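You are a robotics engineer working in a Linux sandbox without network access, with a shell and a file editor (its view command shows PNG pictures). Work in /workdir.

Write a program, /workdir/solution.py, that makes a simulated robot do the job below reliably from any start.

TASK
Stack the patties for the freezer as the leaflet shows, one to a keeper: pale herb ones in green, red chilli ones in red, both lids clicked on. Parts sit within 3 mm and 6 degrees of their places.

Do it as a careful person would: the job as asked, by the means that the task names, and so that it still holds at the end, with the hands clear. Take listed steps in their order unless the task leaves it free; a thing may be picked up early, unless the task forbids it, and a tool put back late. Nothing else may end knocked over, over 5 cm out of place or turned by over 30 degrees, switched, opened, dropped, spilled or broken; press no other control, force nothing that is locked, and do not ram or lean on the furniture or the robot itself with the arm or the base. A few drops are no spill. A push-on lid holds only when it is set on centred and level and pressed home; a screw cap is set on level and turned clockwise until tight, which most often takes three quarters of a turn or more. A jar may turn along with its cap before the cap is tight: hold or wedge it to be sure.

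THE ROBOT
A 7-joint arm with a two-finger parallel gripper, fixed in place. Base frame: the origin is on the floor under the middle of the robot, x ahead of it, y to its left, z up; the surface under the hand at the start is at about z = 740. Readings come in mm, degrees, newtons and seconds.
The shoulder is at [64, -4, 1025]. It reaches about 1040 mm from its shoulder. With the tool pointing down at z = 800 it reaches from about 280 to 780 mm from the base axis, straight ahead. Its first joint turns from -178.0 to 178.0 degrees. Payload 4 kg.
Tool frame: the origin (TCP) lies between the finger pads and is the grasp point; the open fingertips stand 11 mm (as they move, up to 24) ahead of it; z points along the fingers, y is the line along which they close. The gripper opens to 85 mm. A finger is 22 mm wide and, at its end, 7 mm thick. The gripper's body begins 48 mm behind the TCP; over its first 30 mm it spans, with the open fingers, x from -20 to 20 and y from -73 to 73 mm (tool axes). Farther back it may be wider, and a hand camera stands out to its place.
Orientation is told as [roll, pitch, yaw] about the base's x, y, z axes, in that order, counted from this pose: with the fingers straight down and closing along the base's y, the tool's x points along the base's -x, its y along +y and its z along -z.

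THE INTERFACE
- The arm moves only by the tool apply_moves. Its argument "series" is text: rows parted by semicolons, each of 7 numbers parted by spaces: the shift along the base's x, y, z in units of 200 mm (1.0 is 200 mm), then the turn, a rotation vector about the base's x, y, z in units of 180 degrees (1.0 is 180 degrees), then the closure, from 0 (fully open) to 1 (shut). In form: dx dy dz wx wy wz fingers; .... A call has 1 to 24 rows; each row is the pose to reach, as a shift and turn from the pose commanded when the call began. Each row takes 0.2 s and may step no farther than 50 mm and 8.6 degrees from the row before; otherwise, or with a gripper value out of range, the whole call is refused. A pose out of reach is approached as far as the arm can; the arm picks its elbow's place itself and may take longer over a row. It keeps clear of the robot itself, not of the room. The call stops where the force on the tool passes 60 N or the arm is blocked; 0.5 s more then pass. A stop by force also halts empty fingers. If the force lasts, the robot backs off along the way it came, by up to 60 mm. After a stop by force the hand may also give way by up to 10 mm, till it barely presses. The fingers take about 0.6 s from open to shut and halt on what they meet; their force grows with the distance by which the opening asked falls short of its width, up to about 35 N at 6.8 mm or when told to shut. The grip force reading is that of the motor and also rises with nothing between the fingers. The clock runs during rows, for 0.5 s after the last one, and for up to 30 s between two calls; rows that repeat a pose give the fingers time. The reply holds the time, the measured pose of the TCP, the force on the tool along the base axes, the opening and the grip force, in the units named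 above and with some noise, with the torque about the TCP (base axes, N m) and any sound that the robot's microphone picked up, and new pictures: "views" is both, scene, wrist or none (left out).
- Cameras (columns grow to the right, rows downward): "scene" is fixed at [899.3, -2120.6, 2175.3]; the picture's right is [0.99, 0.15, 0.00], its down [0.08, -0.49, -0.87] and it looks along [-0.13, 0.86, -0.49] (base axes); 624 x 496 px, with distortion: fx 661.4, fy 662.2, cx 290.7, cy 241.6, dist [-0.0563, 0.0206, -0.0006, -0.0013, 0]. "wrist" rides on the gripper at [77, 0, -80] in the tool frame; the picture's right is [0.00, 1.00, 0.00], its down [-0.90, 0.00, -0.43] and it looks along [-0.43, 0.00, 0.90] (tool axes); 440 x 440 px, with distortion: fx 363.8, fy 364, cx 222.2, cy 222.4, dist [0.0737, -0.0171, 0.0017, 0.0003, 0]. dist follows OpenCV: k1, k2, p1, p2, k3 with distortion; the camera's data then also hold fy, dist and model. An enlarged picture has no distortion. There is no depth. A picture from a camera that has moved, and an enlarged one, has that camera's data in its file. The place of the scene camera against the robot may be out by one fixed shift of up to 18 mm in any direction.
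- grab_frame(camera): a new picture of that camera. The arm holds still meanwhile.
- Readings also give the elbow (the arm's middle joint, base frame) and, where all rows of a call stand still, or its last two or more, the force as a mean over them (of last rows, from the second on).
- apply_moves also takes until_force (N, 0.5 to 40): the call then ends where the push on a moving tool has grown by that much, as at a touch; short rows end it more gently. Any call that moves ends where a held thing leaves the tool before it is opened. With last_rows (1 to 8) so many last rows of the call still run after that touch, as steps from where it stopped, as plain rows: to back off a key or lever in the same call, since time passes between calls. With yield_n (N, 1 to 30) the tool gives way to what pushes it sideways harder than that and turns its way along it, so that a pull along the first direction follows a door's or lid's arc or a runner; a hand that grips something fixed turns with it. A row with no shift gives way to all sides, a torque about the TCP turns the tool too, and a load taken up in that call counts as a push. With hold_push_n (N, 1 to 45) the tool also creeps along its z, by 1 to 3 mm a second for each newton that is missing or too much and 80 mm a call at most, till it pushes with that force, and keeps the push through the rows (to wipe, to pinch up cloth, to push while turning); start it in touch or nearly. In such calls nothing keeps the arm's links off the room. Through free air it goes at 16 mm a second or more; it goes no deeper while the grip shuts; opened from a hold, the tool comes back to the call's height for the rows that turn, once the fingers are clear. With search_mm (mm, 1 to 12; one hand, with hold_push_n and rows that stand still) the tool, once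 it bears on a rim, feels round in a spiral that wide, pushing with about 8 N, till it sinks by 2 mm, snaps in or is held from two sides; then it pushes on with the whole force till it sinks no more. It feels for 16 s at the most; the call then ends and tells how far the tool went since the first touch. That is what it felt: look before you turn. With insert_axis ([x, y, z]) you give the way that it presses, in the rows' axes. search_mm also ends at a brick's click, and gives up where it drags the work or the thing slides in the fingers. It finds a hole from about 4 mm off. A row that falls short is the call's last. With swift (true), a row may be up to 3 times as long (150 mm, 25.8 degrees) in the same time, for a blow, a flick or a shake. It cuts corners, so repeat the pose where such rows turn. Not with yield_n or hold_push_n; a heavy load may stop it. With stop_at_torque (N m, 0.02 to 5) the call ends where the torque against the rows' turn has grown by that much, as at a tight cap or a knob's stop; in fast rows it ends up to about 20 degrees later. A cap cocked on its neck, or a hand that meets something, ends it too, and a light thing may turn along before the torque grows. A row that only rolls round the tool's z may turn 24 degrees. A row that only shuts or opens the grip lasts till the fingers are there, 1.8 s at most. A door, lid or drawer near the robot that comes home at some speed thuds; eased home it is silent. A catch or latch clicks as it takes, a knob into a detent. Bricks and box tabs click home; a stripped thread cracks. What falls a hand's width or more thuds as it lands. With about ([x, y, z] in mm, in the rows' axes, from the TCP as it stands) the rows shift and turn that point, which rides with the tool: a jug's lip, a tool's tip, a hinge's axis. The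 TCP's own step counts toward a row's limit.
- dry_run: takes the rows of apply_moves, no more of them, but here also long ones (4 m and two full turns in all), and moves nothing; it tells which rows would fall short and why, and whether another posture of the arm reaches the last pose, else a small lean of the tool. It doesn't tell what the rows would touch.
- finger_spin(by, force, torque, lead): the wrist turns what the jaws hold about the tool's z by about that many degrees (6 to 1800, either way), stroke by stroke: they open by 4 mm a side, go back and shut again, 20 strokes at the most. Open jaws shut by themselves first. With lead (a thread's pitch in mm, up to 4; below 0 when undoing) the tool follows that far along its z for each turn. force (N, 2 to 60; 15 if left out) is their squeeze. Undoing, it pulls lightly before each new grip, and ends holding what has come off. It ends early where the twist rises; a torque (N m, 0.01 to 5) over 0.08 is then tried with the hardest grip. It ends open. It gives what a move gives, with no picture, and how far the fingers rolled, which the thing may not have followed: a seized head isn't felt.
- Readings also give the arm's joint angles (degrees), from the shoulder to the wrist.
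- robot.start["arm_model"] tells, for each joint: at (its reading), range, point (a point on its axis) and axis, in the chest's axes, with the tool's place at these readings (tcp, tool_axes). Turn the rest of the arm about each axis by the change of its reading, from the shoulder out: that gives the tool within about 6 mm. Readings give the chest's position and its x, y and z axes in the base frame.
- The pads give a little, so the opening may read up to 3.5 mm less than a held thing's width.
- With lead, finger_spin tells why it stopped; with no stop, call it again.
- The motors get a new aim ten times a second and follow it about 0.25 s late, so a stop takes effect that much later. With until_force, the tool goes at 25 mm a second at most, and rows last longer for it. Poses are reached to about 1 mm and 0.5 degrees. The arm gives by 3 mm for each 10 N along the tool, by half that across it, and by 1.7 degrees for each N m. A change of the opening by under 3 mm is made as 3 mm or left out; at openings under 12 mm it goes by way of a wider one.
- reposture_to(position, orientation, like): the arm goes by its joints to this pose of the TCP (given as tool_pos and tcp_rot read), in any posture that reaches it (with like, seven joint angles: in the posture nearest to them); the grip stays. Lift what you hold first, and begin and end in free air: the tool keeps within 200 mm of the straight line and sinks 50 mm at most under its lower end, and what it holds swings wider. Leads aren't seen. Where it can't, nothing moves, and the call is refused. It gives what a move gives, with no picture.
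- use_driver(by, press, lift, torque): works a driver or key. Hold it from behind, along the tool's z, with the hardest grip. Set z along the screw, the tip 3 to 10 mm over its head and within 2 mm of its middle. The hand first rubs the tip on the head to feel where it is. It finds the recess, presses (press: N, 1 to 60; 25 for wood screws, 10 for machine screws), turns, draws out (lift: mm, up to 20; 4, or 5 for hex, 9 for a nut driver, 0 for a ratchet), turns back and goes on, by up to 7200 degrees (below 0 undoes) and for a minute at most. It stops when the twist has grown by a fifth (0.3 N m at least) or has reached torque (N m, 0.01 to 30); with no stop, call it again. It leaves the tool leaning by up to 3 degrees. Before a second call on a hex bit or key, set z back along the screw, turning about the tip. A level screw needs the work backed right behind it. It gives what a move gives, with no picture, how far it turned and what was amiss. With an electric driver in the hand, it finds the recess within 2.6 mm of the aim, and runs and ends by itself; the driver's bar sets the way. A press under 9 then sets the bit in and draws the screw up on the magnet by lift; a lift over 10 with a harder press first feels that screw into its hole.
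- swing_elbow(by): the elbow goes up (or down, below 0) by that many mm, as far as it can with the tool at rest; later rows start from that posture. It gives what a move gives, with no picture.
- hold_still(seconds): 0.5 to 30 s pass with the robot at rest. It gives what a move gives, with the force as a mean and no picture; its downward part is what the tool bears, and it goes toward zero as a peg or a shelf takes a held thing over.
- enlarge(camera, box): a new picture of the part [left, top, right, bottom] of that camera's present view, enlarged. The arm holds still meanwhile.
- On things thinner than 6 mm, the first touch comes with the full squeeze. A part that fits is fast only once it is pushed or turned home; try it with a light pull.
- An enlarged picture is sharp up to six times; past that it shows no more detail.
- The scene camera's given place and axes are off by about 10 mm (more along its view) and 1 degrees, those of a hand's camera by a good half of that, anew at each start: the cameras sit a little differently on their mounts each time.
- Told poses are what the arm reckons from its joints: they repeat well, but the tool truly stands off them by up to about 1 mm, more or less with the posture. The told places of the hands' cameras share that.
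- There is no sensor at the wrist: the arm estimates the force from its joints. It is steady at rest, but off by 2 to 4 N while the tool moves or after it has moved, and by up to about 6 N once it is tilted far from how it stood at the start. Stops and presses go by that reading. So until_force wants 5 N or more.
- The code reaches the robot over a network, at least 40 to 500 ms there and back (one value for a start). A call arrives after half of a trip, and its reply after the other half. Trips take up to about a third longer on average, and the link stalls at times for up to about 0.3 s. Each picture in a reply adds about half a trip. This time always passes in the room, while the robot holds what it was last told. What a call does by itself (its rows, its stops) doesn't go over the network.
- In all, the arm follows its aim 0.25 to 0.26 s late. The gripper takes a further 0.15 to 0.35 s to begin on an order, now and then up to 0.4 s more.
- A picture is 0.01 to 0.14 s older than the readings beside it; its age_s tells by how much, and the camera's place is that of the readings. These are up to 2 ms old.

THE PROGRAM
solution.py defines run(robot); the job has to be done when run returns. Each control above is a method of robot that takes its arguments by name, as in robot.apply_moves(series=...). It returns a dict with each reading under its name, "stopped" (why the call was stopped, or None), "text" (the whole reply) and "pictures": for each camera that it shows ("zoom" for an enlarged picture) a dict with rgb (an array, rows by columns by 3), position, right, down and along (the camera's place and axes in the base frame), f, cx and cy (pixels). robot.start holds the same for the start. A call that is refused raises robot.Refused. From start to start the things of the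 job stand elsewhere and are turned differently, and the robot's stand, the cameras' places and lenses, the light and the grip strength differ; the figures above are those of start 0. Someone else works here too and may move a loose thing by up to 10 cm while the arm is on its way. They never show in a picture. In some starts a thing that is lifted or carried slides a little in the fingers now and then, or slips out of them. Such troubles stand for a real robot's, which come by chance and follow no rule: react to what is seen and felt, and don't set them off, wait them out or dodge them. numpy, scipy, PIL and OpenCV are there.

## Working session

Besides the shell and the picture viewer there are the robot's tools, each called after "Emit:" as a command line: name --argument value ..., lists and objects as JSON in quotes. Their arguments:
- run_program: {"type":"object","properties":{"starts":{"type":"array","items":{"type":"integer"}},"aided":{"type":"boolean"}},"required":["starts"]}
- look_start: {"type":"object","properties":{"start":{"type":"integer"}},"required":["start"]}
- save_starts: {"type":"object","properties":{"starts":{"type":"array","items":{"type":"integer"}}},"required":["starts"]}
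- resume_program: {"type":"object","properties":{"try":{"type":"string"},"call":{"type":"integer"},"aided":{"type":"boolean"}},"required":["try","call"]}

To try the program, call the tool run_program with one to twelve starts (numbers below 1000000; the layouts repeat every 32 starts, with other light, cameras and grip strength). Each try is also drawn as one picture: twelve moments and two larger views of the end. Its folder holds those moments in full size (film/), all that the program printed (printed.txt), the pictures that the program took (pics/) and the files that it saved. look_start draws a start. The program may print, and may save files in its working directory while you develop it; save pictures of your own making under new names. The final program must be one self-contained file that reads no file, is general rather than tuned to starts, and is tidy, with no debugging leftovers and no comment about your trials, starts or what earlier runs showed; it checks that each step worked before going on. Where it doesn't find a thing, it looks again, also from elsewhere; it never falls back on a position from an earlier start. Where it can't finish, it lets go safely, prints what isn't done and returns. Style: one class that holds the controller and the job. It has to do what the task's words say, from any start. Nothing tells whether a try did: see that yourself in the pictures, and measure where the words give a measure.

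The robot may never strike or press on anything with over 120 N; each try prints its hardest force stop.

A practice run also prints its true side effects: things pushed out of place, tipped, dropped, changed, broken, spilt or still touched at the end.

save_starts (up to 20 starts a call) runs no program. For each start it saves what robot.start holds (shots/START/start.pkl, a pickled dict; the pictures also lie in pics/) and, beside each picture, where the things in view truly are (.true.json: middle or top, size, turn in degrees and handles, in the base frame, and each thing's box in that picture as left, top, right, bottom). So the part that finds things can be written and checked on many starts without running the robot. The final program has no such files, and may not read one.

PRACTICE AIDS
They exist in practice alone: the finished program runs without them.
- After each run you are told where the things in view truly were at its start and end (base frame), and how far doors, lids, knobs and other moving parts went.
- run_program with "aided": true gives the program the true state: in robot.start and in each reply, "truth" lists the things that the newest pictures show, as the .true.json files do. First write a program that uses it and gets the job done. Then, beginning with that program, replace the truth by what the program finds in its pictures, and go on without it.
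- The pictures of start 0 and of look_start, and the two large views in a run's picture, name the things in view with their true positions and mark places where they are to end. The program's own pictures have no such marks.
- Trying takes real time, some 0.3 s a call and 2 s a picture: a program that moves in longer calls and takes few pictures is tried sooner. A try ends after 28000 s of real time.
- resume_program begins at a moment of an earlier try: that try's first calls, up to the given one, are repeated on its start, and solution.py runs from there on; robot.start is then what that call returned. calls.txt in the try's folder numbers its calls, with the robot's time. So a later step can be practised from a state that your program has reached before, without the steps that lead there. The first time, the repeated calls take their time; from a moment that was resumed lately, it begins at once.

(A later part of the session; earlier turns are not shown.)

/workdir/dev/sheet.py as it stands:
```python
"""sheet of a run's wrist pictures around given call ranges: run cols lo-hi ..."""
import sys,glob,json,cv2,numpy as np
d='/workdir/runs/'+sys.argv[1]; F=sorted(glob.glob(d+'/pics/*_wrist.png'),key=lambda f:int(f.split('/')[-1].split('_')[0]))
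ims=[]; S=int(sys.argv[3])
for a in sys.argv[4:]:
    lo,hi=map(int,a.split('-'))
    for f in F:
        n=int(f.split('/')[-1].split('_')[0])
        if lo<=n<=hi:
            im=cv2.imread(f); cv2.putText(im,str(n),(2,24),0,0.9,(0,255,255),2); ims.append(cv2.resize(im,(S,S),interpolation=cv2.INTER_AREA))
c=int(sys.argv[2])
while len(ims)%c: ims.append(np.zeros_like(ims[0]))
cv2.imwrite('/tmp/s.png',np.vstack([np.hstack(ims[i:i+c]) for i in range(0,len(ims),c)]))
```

View /tmp/s.png

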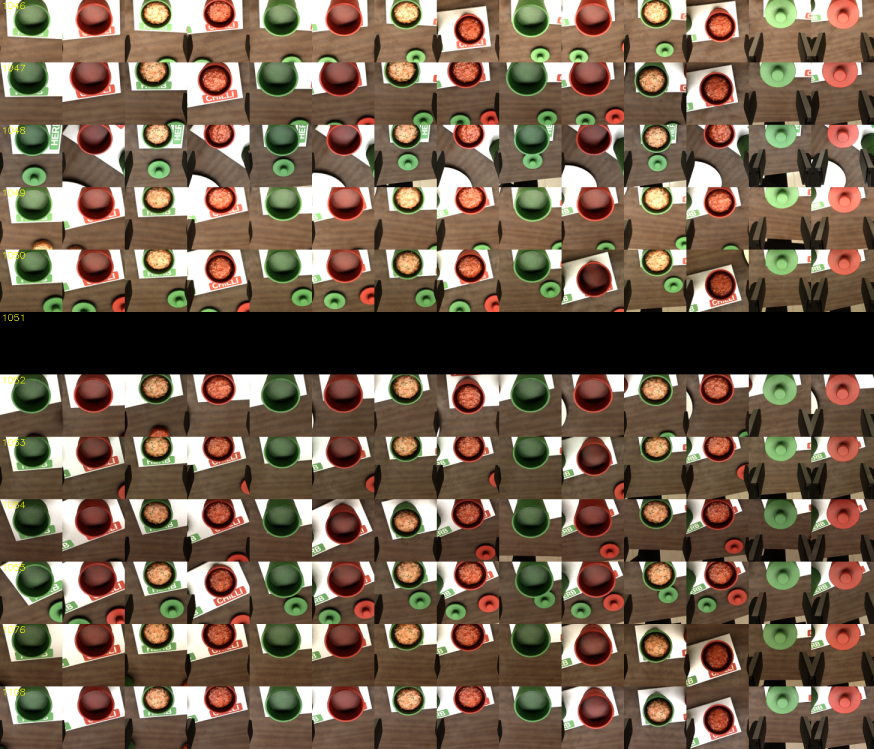

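Emit:
run_program --starts '[1051,2011,1999,3001,4102,5203,6304,7405,8506,9607,10708,11809]'

```text
start 1051: the program ran to its end; ended at 860 s after 450 calls; force stops 0; side effects: none; picture: runs/054_start1051/film.png
truly, at the start (base frame, mm): keeper holder middle [512.0, 243.0, 749.0], turned -41.0 degrees; green keeper middle [332.0, 262.0, 758.0], turned 135.0 degrees; herb patty middle [333.0, 467.0, 754.0], turned 160.0 degrees; green keeper middle [241.0, 305.0, 758.0], turned 129.0 degrees; herb patty middle [231.0, 564.0, 749.0], turned 12.0 degrees; green keeper middle [175.0, 397.0, 758.0], turned 143.0 degrees; herb patty middle [421.0, 438.0, 754.0], turned 131.0 degrees; red keeper middle [547.0, 378.0, 758.0], turned 45.0 degrees; chilli patty middle [609.0, 84.0, 749.0], turned -63.0 degrees; red keeper middle [773.0, -131.0, 758.0], turned -112.0 degrees; chilli patty middle [569.0, 12.0, 749.0], turned 60.0 degrees; red keeper middle [646.0, -62.0, 758.0], turned -146.0 degrees; chilli patty middle [661.0, 261.0, 749.0], turned 14.0 degrees; green lid middle [398.0, 139.0, 752.0], turned -31.0 degrees; red lid middle [460.0, 59.0, 752.0], turned -125.0 degrees; patty plate middle [375.0, 451.0, 747.0], turned 132.0 degrees
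truly, at the end (base frame, mm): keeper holder middle [512.0, 243.0, 749.0], turned -41.0 degrees; green keeper middle [476.0, 284.0, 770.0], turned 126.0 degrees; green keeper middle [476.0, 285.0, 800.0], turned 104.0 degrees; green keeper middle [476.0, 285.0, 830.0], turned 104.0 degrees; red keeper middle [558.0, 212.0, 770.0], turned 32.0 degrees; red keeper middle [557.0, 213.0, 830.0], turned -78.0 degrees; red keeper middle [558.0, 212.0, 800.0], turned -118.0 degrees; green lid middle [476.0, 285.0, 854.0], turned -19.0 degrees; red lid middle [557.0, 213.0, 854.0], turned -110.0 degrees
Both stacks are filled and closed.

start 2011: the program ran to its end; ended at 937 s after 469 calls; force stops 0; side effects: none; picture: runs/054_start2011/film.png
truly, at the start (base frame, mm): keeper holder middle [512.0, 243.0, 749.0], turned -41.0 degrees; green keeper middle [332.0, 262.0, 758.0], turned 135.0 degrees; herb patty middle [333.0, 467.0, 754.0], turned 160.0 degrees; green keeper middle [241.0, 305.0, 758.0], turned 129.0 degrees; herb patty middle [231.0, 564.0, 749.0], turned 12.0 degrees; green keeper middle [175.0, 397.0, 758.0], turned 143.0 degrees; herb patty middle [421.0, 438.0, 754.0], turned 131.0 degrees; red keeper middle [547.0, 378.0, 758.0], turned 45.0 degrees; chilli patty middle [609.0, 84.0, 749.0], turned -63.0 degrees; red keeper middle [773.0, -131.0, 758.0], turned -112.0 degrees; chilli patty middle [569.0, 12.0, 749.0], turned 60.0 degrees; red keeper middle [646.0, -62.0, 758.0], turned -146.0 degrees; chilli patty middle [661.0, 261.0, 749.0], turned 14.0 degrees; green lid middle [398.0, 139.0, 752.0], turned -31.0 degrees; red lid middle [460.0, 59.0, 752.0], turned -125.0 degrees; patty plate middle [375.0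, 451.0, 747.0], turned 132.0 degrees
truly, at the end (base frame, mm): keeper holder middle [512.0, 243.0, 749.0], turned -41.0 degrees; green keeper middle [476.0, 284.0, 770.0], turned 126.0 degrees; green keeper middle [476.0, 285.0, 800.0], turned 106.0 degrees; green keeper middle [475.0, 285.0, 830.0], turned 103.0 degrees; red keeper middle [557.0, 212.0, 770.0], turned 32.0 degrees; red keeper middle [558.0, 212.0, 830.0], turned -78.0 degrees; red keeper middle [558.0, 212.0, 800.0], turned -117.0 degrees; green lid middle [475.0, 285.0, 854.0], turned -19.0 degrees; red lid middle [558.0, 212.0, 854.0], turned -111.0 degrees
Both stacks are filled and closed.

start 1999: the program ran to its end; ended at 843 s after 459 calls; force stops 0; side effects: none; picture: runs/054_start1999/film.png
truly, at the start (base frame, mm): keeper holder middle [597.0, 439.0, 749.0], turned 41.0 degrees; green keeper middle [438.0, 368.0, 758.0], turned 135.0 degrees; herb patty middle [431.0, 534.0, 754.0], turned 135.0 degrees; green keeper middle [328.0, 415.0, 758.0], turned 107.0 degrees; herb patty middle [292.0, 619.0, 749.0], turned -164.0 degrees; green keeper middle [235.0, 532.0, 758.0], turned 71.0 degrees; herb patty middle [381.0, 480.0, 749.0], turned 39.0 degrees; red keeper middle [640.0, 141.0, 758.0], turned 137.0 degrees; chilli patty middle [896.0, 155.0, 754.0], turned -64.0 degrees; red keeper middle [661.0, 36.0, 758.0], turned 68.0 degrees; chilli patty middle [680.0, 328.0, 749.0], turned -97.0 degrees; red keeper middle [748.0, -18.0, 758.0], turned -158.0 degrees; chilli patty middle [550.0, 160.0, 749.0], turned 51.0 degrees; green lid middle [497.0, 296.0, 752.0], turned -47.0 degrees; red lid middle [605.0, 236.0, 752.0], turned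 101.0 degrees
truly, at the end (base frame, mm): keeper holder middle [597.0, 439.0, 749.0], turned 41.0 degrees; green keeper middle [550.0, 410.0, 770.0], turned 131.0 degrees; green keeper middle [550.0, 411.0, 800.0], turned 91.0 degrees; green keeper middle [549.0, 411.0, 830.0], turned 39.0 degrees; red keeper middle [634.0, 481.0, 770.0], turned 165.0 degrees; red keeper middle [635.0, 482.0, 800.0], turned 105.0 degrees; red keeper middle [635.0, 483.0, 830.0], turned -117.0 degrees; green lid middle [549.0, 411.0, 854.0], turned -24.0 degrees; red lid middle [635.0, 483.0, 854.0], turned 90.0 degrees
Both stacks are filled and closed.

start 3001: the program ran to its end; ended at 813 s after 445 calls; force stops 0; side effects: none; picture: runs/054_start3001/film.png
truly, at the start (base frame, mm): keeper holder middle [498.0, -71.0, 749.0], turned -84.0 degrees; green keeper middle [336.0, 135.0, 758.0], turned 100.0 degrees; herb patty middle [382.0, 7.0, 749.0], turned 13.0 degrees; green keeper middle [366.0, 380.0, 758.0], turned 151.0 degrees; herb patty middle [641.0, 158.0, 749.0], turned 92.0 degrees; green keeper middle [381.0, 252.0, 758.0], turned 86.0 degrees; herb patty middle [650.0, 303.0, 749.0], turned -13.0 degrees; red keeper middle [318.0, -166.0, 758.0], turned -81.0 degrees; chilli patty middle [446.0, -447.0, 749.0], turned 64.0 degrees; red keeper middle [320.0, -285.0, 758.0], turned -42.0 degrees; chilli patty middle [619.0, -124.0, 749.0], turned -179.0 degrees; red keeper middle [354.0, -424.0, 758.0], turned -84.0 degrees; chilli patty middle [614.0, -456.0, 749.0], turned 4.0 degrees; green lid middle [314.0, -75.0, 752.0], turned 104.0 degrees; red lid middle [618.0, 58.0, 752.0], turned 106.0 degrees; patty plate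 middle [530.0, -310.0, 747.0], turned 90.0 degrees
truly, at the end (base frame, mm): keeper holder middle [498.0, -71.0, 749.0], turned -84.0 degrees; green keeper middle [501.0, -15.0, 770.0], turned 73.0 degrees; green keeper middle [500.0, -15.0, 830.0], turned 99.0 degrees; green keeper middle [501.0, -15.0, 800.0], turned 47.0 degrees; red keeper middle [511.0, -125.0, 770.0], turned -67.0 degrees; red keeper middle [511.0, -125.0, 800.0], turned -8.0 degrees; red keeper middle [510.0, -124.0, 830.0], turned -44.0 degrees; green lid middle [500.0, -15.0, 854.0], turned 119.0 degrees; red lid middle [510.0, -124.0, 854.0], turned 84.0 degrees; patty plate middle [530.0, -310.0, 747.0], turned 90.0 degrees
Both stacks are filled and closed.

start 4102: the program ran to its end; ended at 783 s after 417 calls; force stops 0; side effects: none; picture: runs/054_start4102/film.png
truly, at the start (base frame, mm): keeper holder middle [566.0, 326.0, 749.0], turned -46.0 degrees; green keeper middle [368.0, 314.0, 758.0], turned 138.0 degrees; herb patty middle [269.0, 654.0, 749.0], turned -128.0 degrees; green keeper middle [284.0, 349.0, 758.0], turned -140.0 degrees; herb patty middle [467.0, 510.0, 754.0], turned -155.0 degrees; green keeper middle [263.0, 491.0, 758.0], turned -37.0 degrees; herb patty middle [618.0, 448.0, 749.0], turned 137.0 degrees; red keeper middle [732.0, 254.0, 758.0], turned 37.0 degrees; chilli patty middle [790.0, 80.0, 754.0], turned 135.0 degrees; red keeper middle [612.0, 108.0, 758.0], turned 69.0 degrees; chilli patty middle [875.0, 238.0, 749.0], turned 41.0 degrees; red keeper middle [804.0, -116.0, 758.0], turned 71.0 degrees; chilli patty middle [708.0, -28.0, 749.0], turned -138.0 degrees; green lid middle [459.0, 266.0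, 752.0], turned -169.0 degrees; red lid middle [663.0, 201.0, 752.0], turned 123.0 degrees
truly, at the end (base frame, mm): keeper holder middle [566.0, 326.0, 749.0], turned -46.0 degrees; green keeper middle [533.0, 371.0, 770.0], turned 132.0 degrees; green keeper middle [534.0, 371.0, 800.0], turned -152.0 degrees; green keeper middle [534.0, 372.0, 830.0], turned -69.0 degrees; red keeper middle [610.0, 292.0, 770.0], turned 44.0 degrees; red keeper middle [611.0, 293.0, 800.0], turned 84.0 degrees; red keeper middle [611.0, 293.0, 830.0], turned 107.0 degrees; green lid middle [534.0, 372.0, 854.0], turned -148.0 degrees; red lid middle [611.0, 293.0, 854.0], turned 167.0 degrees
Both stacks are filled and closed.

start 5203: the program ran to its end; ended at 792 s after 446 calls; force stops 0; side effects: none; picture: runs/054_start5203/film.png
truly, at the start (base frame, mm): keeper holder middle [518.0, 423.0, 749.0], turned -44.0 degrees; green keeper middle [292.0, 390.0, 758.0], turned -5.0 degrees; herb patty middle [420.0, 603.0, 755.0], turned 138.0 degrees; green keeper middle [227.0, 466.0, 758.0], turned -61.0 degrees; herb patty middle [618.0, 521.0, 749.0], turned -155.0 degrees; green keeper middle [150.0, 637.0, 758.0], turned 110.0 degrees; herb patty middle [404.0, 729.0, 749.0], turned 113.0 degrees; red keeper middle [529.0, 111.0, 758.0], turned -56.0 degrees; red keeper middle [761.0, 23.0, 758.0], turned 108.0 degrees; chilli patty middle [747.0, 408.0, 749.0], turned -71.0 degrees; red keeper middle [589.0, 173.0, 758.0], turned -141.0 degrees; chilli patty middle [666.0, 64.0, 749.0], turned -20.0 degrees; green lid middle [386.0, 335.0, 752.0], turned -92.0 degrees; red lid middle [491.0, 289.0, 752.0], turned -34.0 degrees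; patty plate middle [363.0, 615.0, 747.0], turned 129.0 degrees
truly, at the end (base frame, mm): keeper holder middle [518.0, 423.0, 749.0], turned -44.0 degrees; green keeper middle [483.0, 467.0, 770.0], turned -16.0 degrees; green keeper middle [482.0, 467.0, 800.0], turned -83.0 degrees; green keeper middle [482.0, 467.0, 830.0], turned 77.0 degrees; red keeper middle [563.0, 391.0, 800.0], turned -31.0 degrees; red keeper middle [563.0, 391.0, 830.0], turned 144.0 degrees; red keeper middle [562.0, 390.0, 770.0], turned -121.0 degrees; green lid middle [482.0, 467.0, 854.0], turned -90.0 degrees; red lid middle [563.0, 391.0, 854.0], turned -13.0 degrees
Both stacks are filled and closed.

start 6304: the program ran to its end; ended at 1504 s after 481 calls; force stops 0; side effects: none; picture: runs/054_start6304/film.png
truly, at the start (base frame, mm): keeper holder middle [601.0, 324.0, 749.0], turned -133.0 degrees; green keeper middle [338.0, 328.0, 758.0], turned 135.0 degrees; herb patty middle [473.0, 662.0, 749.0], turned 123.0 degrees; green keeper middle [348.0, 218.0, 758.0], turned 43.0 degrees; herb patty middle [264.0, 604.0, 749.0], turned -171.0 degrees; green keeper middle [197.0, 451.0, 758.0], turned -16.0 degrees; herb patty middle [428.0, 351.0, 749.0], turned 115.0 degrees; red keeper middle [553.0, 59.0, 758.0], turned 141.0 degrees; chilli patty middle [902.0, 182.0, 749.0], turned 114.0 degrees; red keeper middle [621.0, -38.0, 758.0], turned 14.0 degrees; chilli patty middle [814.0, -72.0, 749.0], turned -174.0 degrees; red keeper middle [708.0, -108.0, 758.0], turned -156.0 degrees; chilli patty middle [618.0, 180.0, 749.0], turned 158.0 degrees; green lid middle [518.0, 160.0, 752.0], turned 45.0 degrees; red lid middle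 [448.0, 118.0, 752.0], turned 139.0 degrees
truly, at the end (base frame, mm): keeper holder middle [529.0, 318.0, 749.0], turned -132.0 degrees; green keeper middle [439.0, 235.0, 765.0], turned 85.0 degrees; herb patty middle [473.0, 662.0, 749.0], turned 123.0 degrees; green keeper middle [348.0, 218.0, 758.0], turned 43.0 degrees; herb patty middle [264.0, 604.0, 749.0], turned -171.0 degrees; green keeper middle [197.0, 451.0, 758.0], turned -16.0 degrees; herb patty middle [428.0, 351.0, 749.0], turned 115.0 degrees; red keeper middle [553.0, 59.0, 758.0], turned 141.0 degrees; chilli patty middle [902.0, 182.0, 749.0], turned 114.0 degrees; red keeper middle [621.0, -38.0, 758.0], turned 14.0 degrees; green lid middle [518.0, 160.0, 752.0], turned 45.0 degrees; red lid middle [448.0, 118.0, 752.0], turned 139.0 degrees
green keeper: the stack's rim was not found
green keeper: the stack's rim was not found
green keeper: the stack's rim was not found
green keeper: the stack's rim was not found
green keeper: the stack's rim was not found
green keeper: the stack's rim was not found
green keeper: the stack's rim was not found
green keeper: the stack's rim was not found
green keeper: the stack's rim was not found
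green keeper: the stack's rim was not found
Stopped: gave up on the green keeper. Not stacked: green keeper, herb patty, green keeper, herb patty, green keeper, herb patty, green lid, red keeper, chilli patty, red keeper, chilli patty, red keeper, chilli patty, red lid.

start 7405: the program ran to its end; ended at 858 s after 434 calls; force stops 0; side effects: none; picture: runs/054_start7405/film.png
truly, at the start (base frame, mm): keeper holder middle [461.0, 60.0, 749.0], turned -94.0 degrees; green keeper middle [573.0, 102.0, 758.0], turned 79.0 degrees; herb patty middle [608.0, 467.0, 749.0], turned -165.0 degrees; green keeper middle [371.0, 322.0, 758.0], turned -59.0 degrees; herb patty middle [531.0, 292.0, 754.0], turned 39.0 degrees; green keeper middle [407.0, 472.0, 758.0], turned -81.0 degrees; herb patty middle [487.0, 504.0, 749.0], turned -77.0 degrees; red keeper middle [325.0, -106.0, 758.0], turned 69.0 degrees; chilli patty middle [292.0, -315.0, 749.0], turned 23.0 degrees; red keeper middle [621.0, 2.0, 758.0], turned 20.0 degrees; chilli patty middle [490.0, -227.0, 754.0], turned -132.0 degrees; red keeper middle [363.0, -225.0, 758.0], turned -163.0 degrees; chilli patty middle [687.0, -292.0, 749.0], turned -147.0 degrees; green lid middle [382.0, 230.0, 752.0], turned 169.0 degrees; red lid middle [337.0, 42.0, 752.0], turned -129.0 degrees; patty plate middle [518.0, -206.0, 747.0], turned 90.0 degrees
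truly, at the end (base frame, mm): keeper holder middle [461.0, 60.0, 749.0], turned -94.0 degrees; green keeper middle [473.0, 114.0, 770.0], turned 82.0 degrees; green keeper middle [473.0, 113.0, 800.0], turned -88.0 degrees; green keeper middle [473.0, 112.0, 830.0], turned -112.0 degrees; red keeper middle [464.0, 4.0, 800.0], turned 92.0 degrees; red keeper middle [465.0, 4.0, 770.0], turned 15.0 degrees; red keeper middle [464.0, 4.0, 830.0], turned -126.0 degrees; green lid middle [473.0, 112.0, 854.0], turned 149.0 degrees; red lid middle [464.0, 4.0, 854.0], turned -154.0 degrees; patty plate middle [518.0, -206.0, 747.0], turned 90.0 degrees
Both stacks are filled and closed.

start 8506: the program ran to its end; ended at 858 s after 511 calls; force stops 0; side effects: none; picture: runs/054_start8506/film.png
truly, at the start (base frame, mm): keeper holder middle [524.0, 311.0, 749.0], turned -47.0 degrees; green keeper middle [314.0, 367.0, 758.0], turned 51.0 degrees; herb patty middle [568.0, 464.0, 749.0], turned 56.0 degrees; green keeper middle [148.0, 533.0, 758.0], turned -52.0 degrees; herb patty middle [653.0, 391.0, 749.0], turned -69.0 degrees; green keeper middle [241.0, 437.0, 758.0], turned 19.0 degrees; herb patty middle [223.0, 602.0, 749.0], turned 140.0 degrees; red keeper middle [724.0, -70.0, 758.0], turned 2.0 degrees; chilli patty middle [782.0, 153.0, 754.0], turned -123.0 degrees; red keeper middle [591.0, 41.0, 758.0], turned 155.0 degrees; chilli patty middle [910.0, 220.0, 749.0], turned -139.0 degrees; red keeper middle [886.0, 51.0, 758.0], turned 164.0 degrees; chilli patty middle [721.0, 307.0, 749.0], turned -154.0 degrees; green lid middle [428.0, 232.0, 752.0], turned 173.0 degrees; red lid middle [492.0, 154.0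, 752.0], turned 52.0 degrees; patty plate middle [740.0, 179.0, 747.0], turned 140.0 degrees
truly, at the end (base frame, mm): keeper holder middle [524.0, 311.0, 749.0], turned -47.0 degrees; green keeper middle [492.0, 357.0, 770.0], turned 35.0 degrees; green keeper middle [491.0, 356.0, 830.0], turned -93.0 degrees; green keeper middle [492.0, 357.0, 800.0], turned -10.0 degrees; red keeper middle [567.0, 276.0, 800.0], turned 37.0 degrees; red keeper middle [567.0, 276.0, 770.0], turned 178.0 degrees; red keeper middle [567.0, 276.0, 830.0], turned -171.0 degrees; green lid middle [491.0, 356.0, 854.0], turned -129.0 degrees; red lid middle [567.0, 276.0, 854.0], turned 60.0 degrees
Both stacks are filled and closed.

start 9607: the program ran to its end; ended at 777 s after 431 calls; force stops 0; side effects: none; picture: runs/054_start9607/film.png
truly, at the start (base frame, mm): keeper holder middle [596.0, 242.0, 749.0], turned -45.0 degrees; green keeper middle [403.0, 262.0, 758.0], turned 135.0 degrees; herb patty middle [413.0, 424.0, 754.0], turned -179.0 degrees; green keeper middle [333.0, 321.0, 758.0], turned 127.0 degrees; herb patty middle [450.0, 512.0, 754.0], turned -175.0 degrees; green keeper middle [348.0, 191.0, 758.0], turned -62.0 degrees; herb patty middle [607.0, 385.0, 749.0], turned -157.0 degrees; red keeper middle [712.0, 296.0, 758.0], turned 172.0 degrees; chilli patty middle [784.0, -206.0, 749.0], turned -39.0 degrees; red keeper middle [654.0, 8.0, 758.0], turned -122.0 degrees; chilli patty middle [912.0, -16.0, 749.0], turned 55.0 degrees; red keeper middle [702.0, -132.0, 758.0], turned -145.0 degrees; chilli patty middle [770.0, -85.0, 749.0], turned 149.0 degrees; green lid middle [490.0, 135.0, 752.0], turned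 149.0 degrees; red lid middle [586.0, 90.0, 752.0], turned 45.0 degrees; patty plate middle [806.0, 85.0, 747.0], turned 135.0 degrees
truly, at the end (base frame, mm): keeper holder middle [596.0, 242.0, 749.0], turned -45.0 degrees; green keeper middle [562.0, 286.0, 770.0], turned 131.0 degrees; green keeper middle [562.0, 286.0, 800.0], turned 108.0 degrees; green keeper middle [562.0, 286.0, 830.0], turned -66.0 degrees; red keeper middle [641.0, 208.0, 770.0], turned 167.0 degrees; red keeper middle [640.0, 209.0, 800.0], turned -104.0 degrees; red keeper middle [640.0, 209.0, 830.0], turned -114.0 degrees; green lid middle [562.0, 286.0, 854.0], turned 161.0 degrees; red lid middle [640.0, 209.0, 854.0], turned 55.0 degrees
Both stacks are filled and closed.

start 10708: the program ran to its end; ended at 803 s after 435 calls; force stops 0; side effects: none; picture: runs/054_start10708/film.png
truly, at the start (base frame, mm): keeper holder middle [481.0, 344.0, 749.0], turned -39.0 degrees; green keeper middle [265.0, 339.0, 758.0], turned -49.0 degrees; herb patty middle [447.0, 692.0, 749.0], turned 47.0 degrees; green keeper middle [336.0, 274.0, 758.0], turned -68.0 degrees; herb patty middle [491.0, 503.0, 749.0], turned -8.0 degrees; green keeper middle [188.0, 664.0, 758.0], turned 147.0 degrees; herb patty middle [212.0, 426.0, 749.0], turned 124.0 degrees; red keeper middle [487.0, 176.0, 758.0], turned 41.0 degrees; chilli patty middle [392.0, 197.0, 749.0], turned -21.0 degrees; red keeper middle [824.0, 45.0, 758.0], turned -120.0 degrees; chilli patty middle [875.0, 218.0, 749.0], turned 146.0 degrees; red keeper middle [673.0, -46.0, 758.0], turned 168.0 degrees; chilli patty middle [652.0, 175.0, 754.0], turned -16.0 degrees; green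 lid middle [612.0, 427.0, 752.0], turned -25.0 degrees; red lid middle [604.0, 53.0, 752.0], turned -142.0 degrees; patty plate middle [702.0, 183.0, 747.0], turned 136.0 degrees
truly, at the end (base frame, mm): keeper holder middle [481.0, 344.0, 749.0], turned -39.0 degrees; green keeper middle [444.0, 385.0, 800.0], turned -62.0 degrees; green keeper middle [444.0, 385.0, 770.0], turned -67.0 degrees; green keeper middle [444.0, 385.0, 830.0], turned 117.0 degrees; red keeper middle [530.0, 315.0, 770.0], turned 52.0 degrees; red keeper middle [530.0, 316.0, 830.0], turned -89.0 degrees; red keeper middle [530.0, 316.0, 800.0], turned -155.0 degrees; green lid middle [444.0, 385.0, 854.0], turned -18.0 degrees; red lid middle [530.0, 316.0, 854.0], turned -114.0 degrees
Both stacks are filled and closed.

start 11809: the program ran to its end; ended at 771 s after 424 calls; force stops 0; side effects: none; picture: runs/054_start11809/film.png
truly, at the start (base frame, mm): keeper holder middle [529.0, 294.0, 749.0], turned -37.0 degrees; green keeper middle [308.0, 323.0, 758.0], turned -121.0 degrees; herb patty middle [282.0, 418.0, 749.0], turned 49.0 degrees; green keeper middle [571.0, 446.0, 758.0], turned 35.0 degrees; herb patty middle [442.0, 518.0, 754.0], turned -156.0 degrees; green keeper middle [154.0, 545.0, 758.0], turned -178.0 degrees; herb patty middle [380.0, 407.0, 749.0], turned 163.0 degrees; red keeper middle [590.0, 63.0, 758.0], turned -16.0 degrees; chilli patty middle [928.0, 235.0, 749.0], turned -72.0 degrees; red keeper middle [642.0, 373.0, 758.0], turned -136.0 degrees; chilli patty middle [786.0, 119.0, 754.0], turned -130.0 degrees; red keeper middle [749.0, -89.0, 758.0], turned 110.0 degrees; chilli patty middle [746.0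, 189.0, 754.0], turned -95.0 degrees; green lid middle [385.0, 213.0, 752.0], turned 136.0 degrees; red lid middle [483.0, 169.0, 752.0], turned 27.0 degrees; patty plate middle [763.0, 143.0, 747.0], turned 125.0 degrees
truly, at the end (base frame, mm): keeper holder middle [529.0, 294.0, 749.0], turned -37.0 degrees; green keeper middle [489.0, 333.0, 800.0], turned -134.0 degrees; green keeper middle [490.0, 333.0, 770.0], turned 32.0 degrees; green keeper middle [488.0, 333.0, 830.0], turned 139.0 degrees; red keeper middle [577.0, 267.0, 800.0], turned 5.0 degrees; red keeper middle [576.0, 267.0, 770.0], turned -141.0 degrees; red keeper middle [576.0, 267.0, 830.0], turned 146.0 degrees; green lid middle [488.0, 333.0, 854.0], turned 140.0 degrees; red lid middle [576.0, 267.0, 854.0], turned 50.0 degrees
chilli patty: the arm fell short of its aim
Both stacks are filled and closed.
```

```bash
cd /workdir/dev && python3 sheet.py 054_start6304 9 150 6-100
```

```text
(no output)
```

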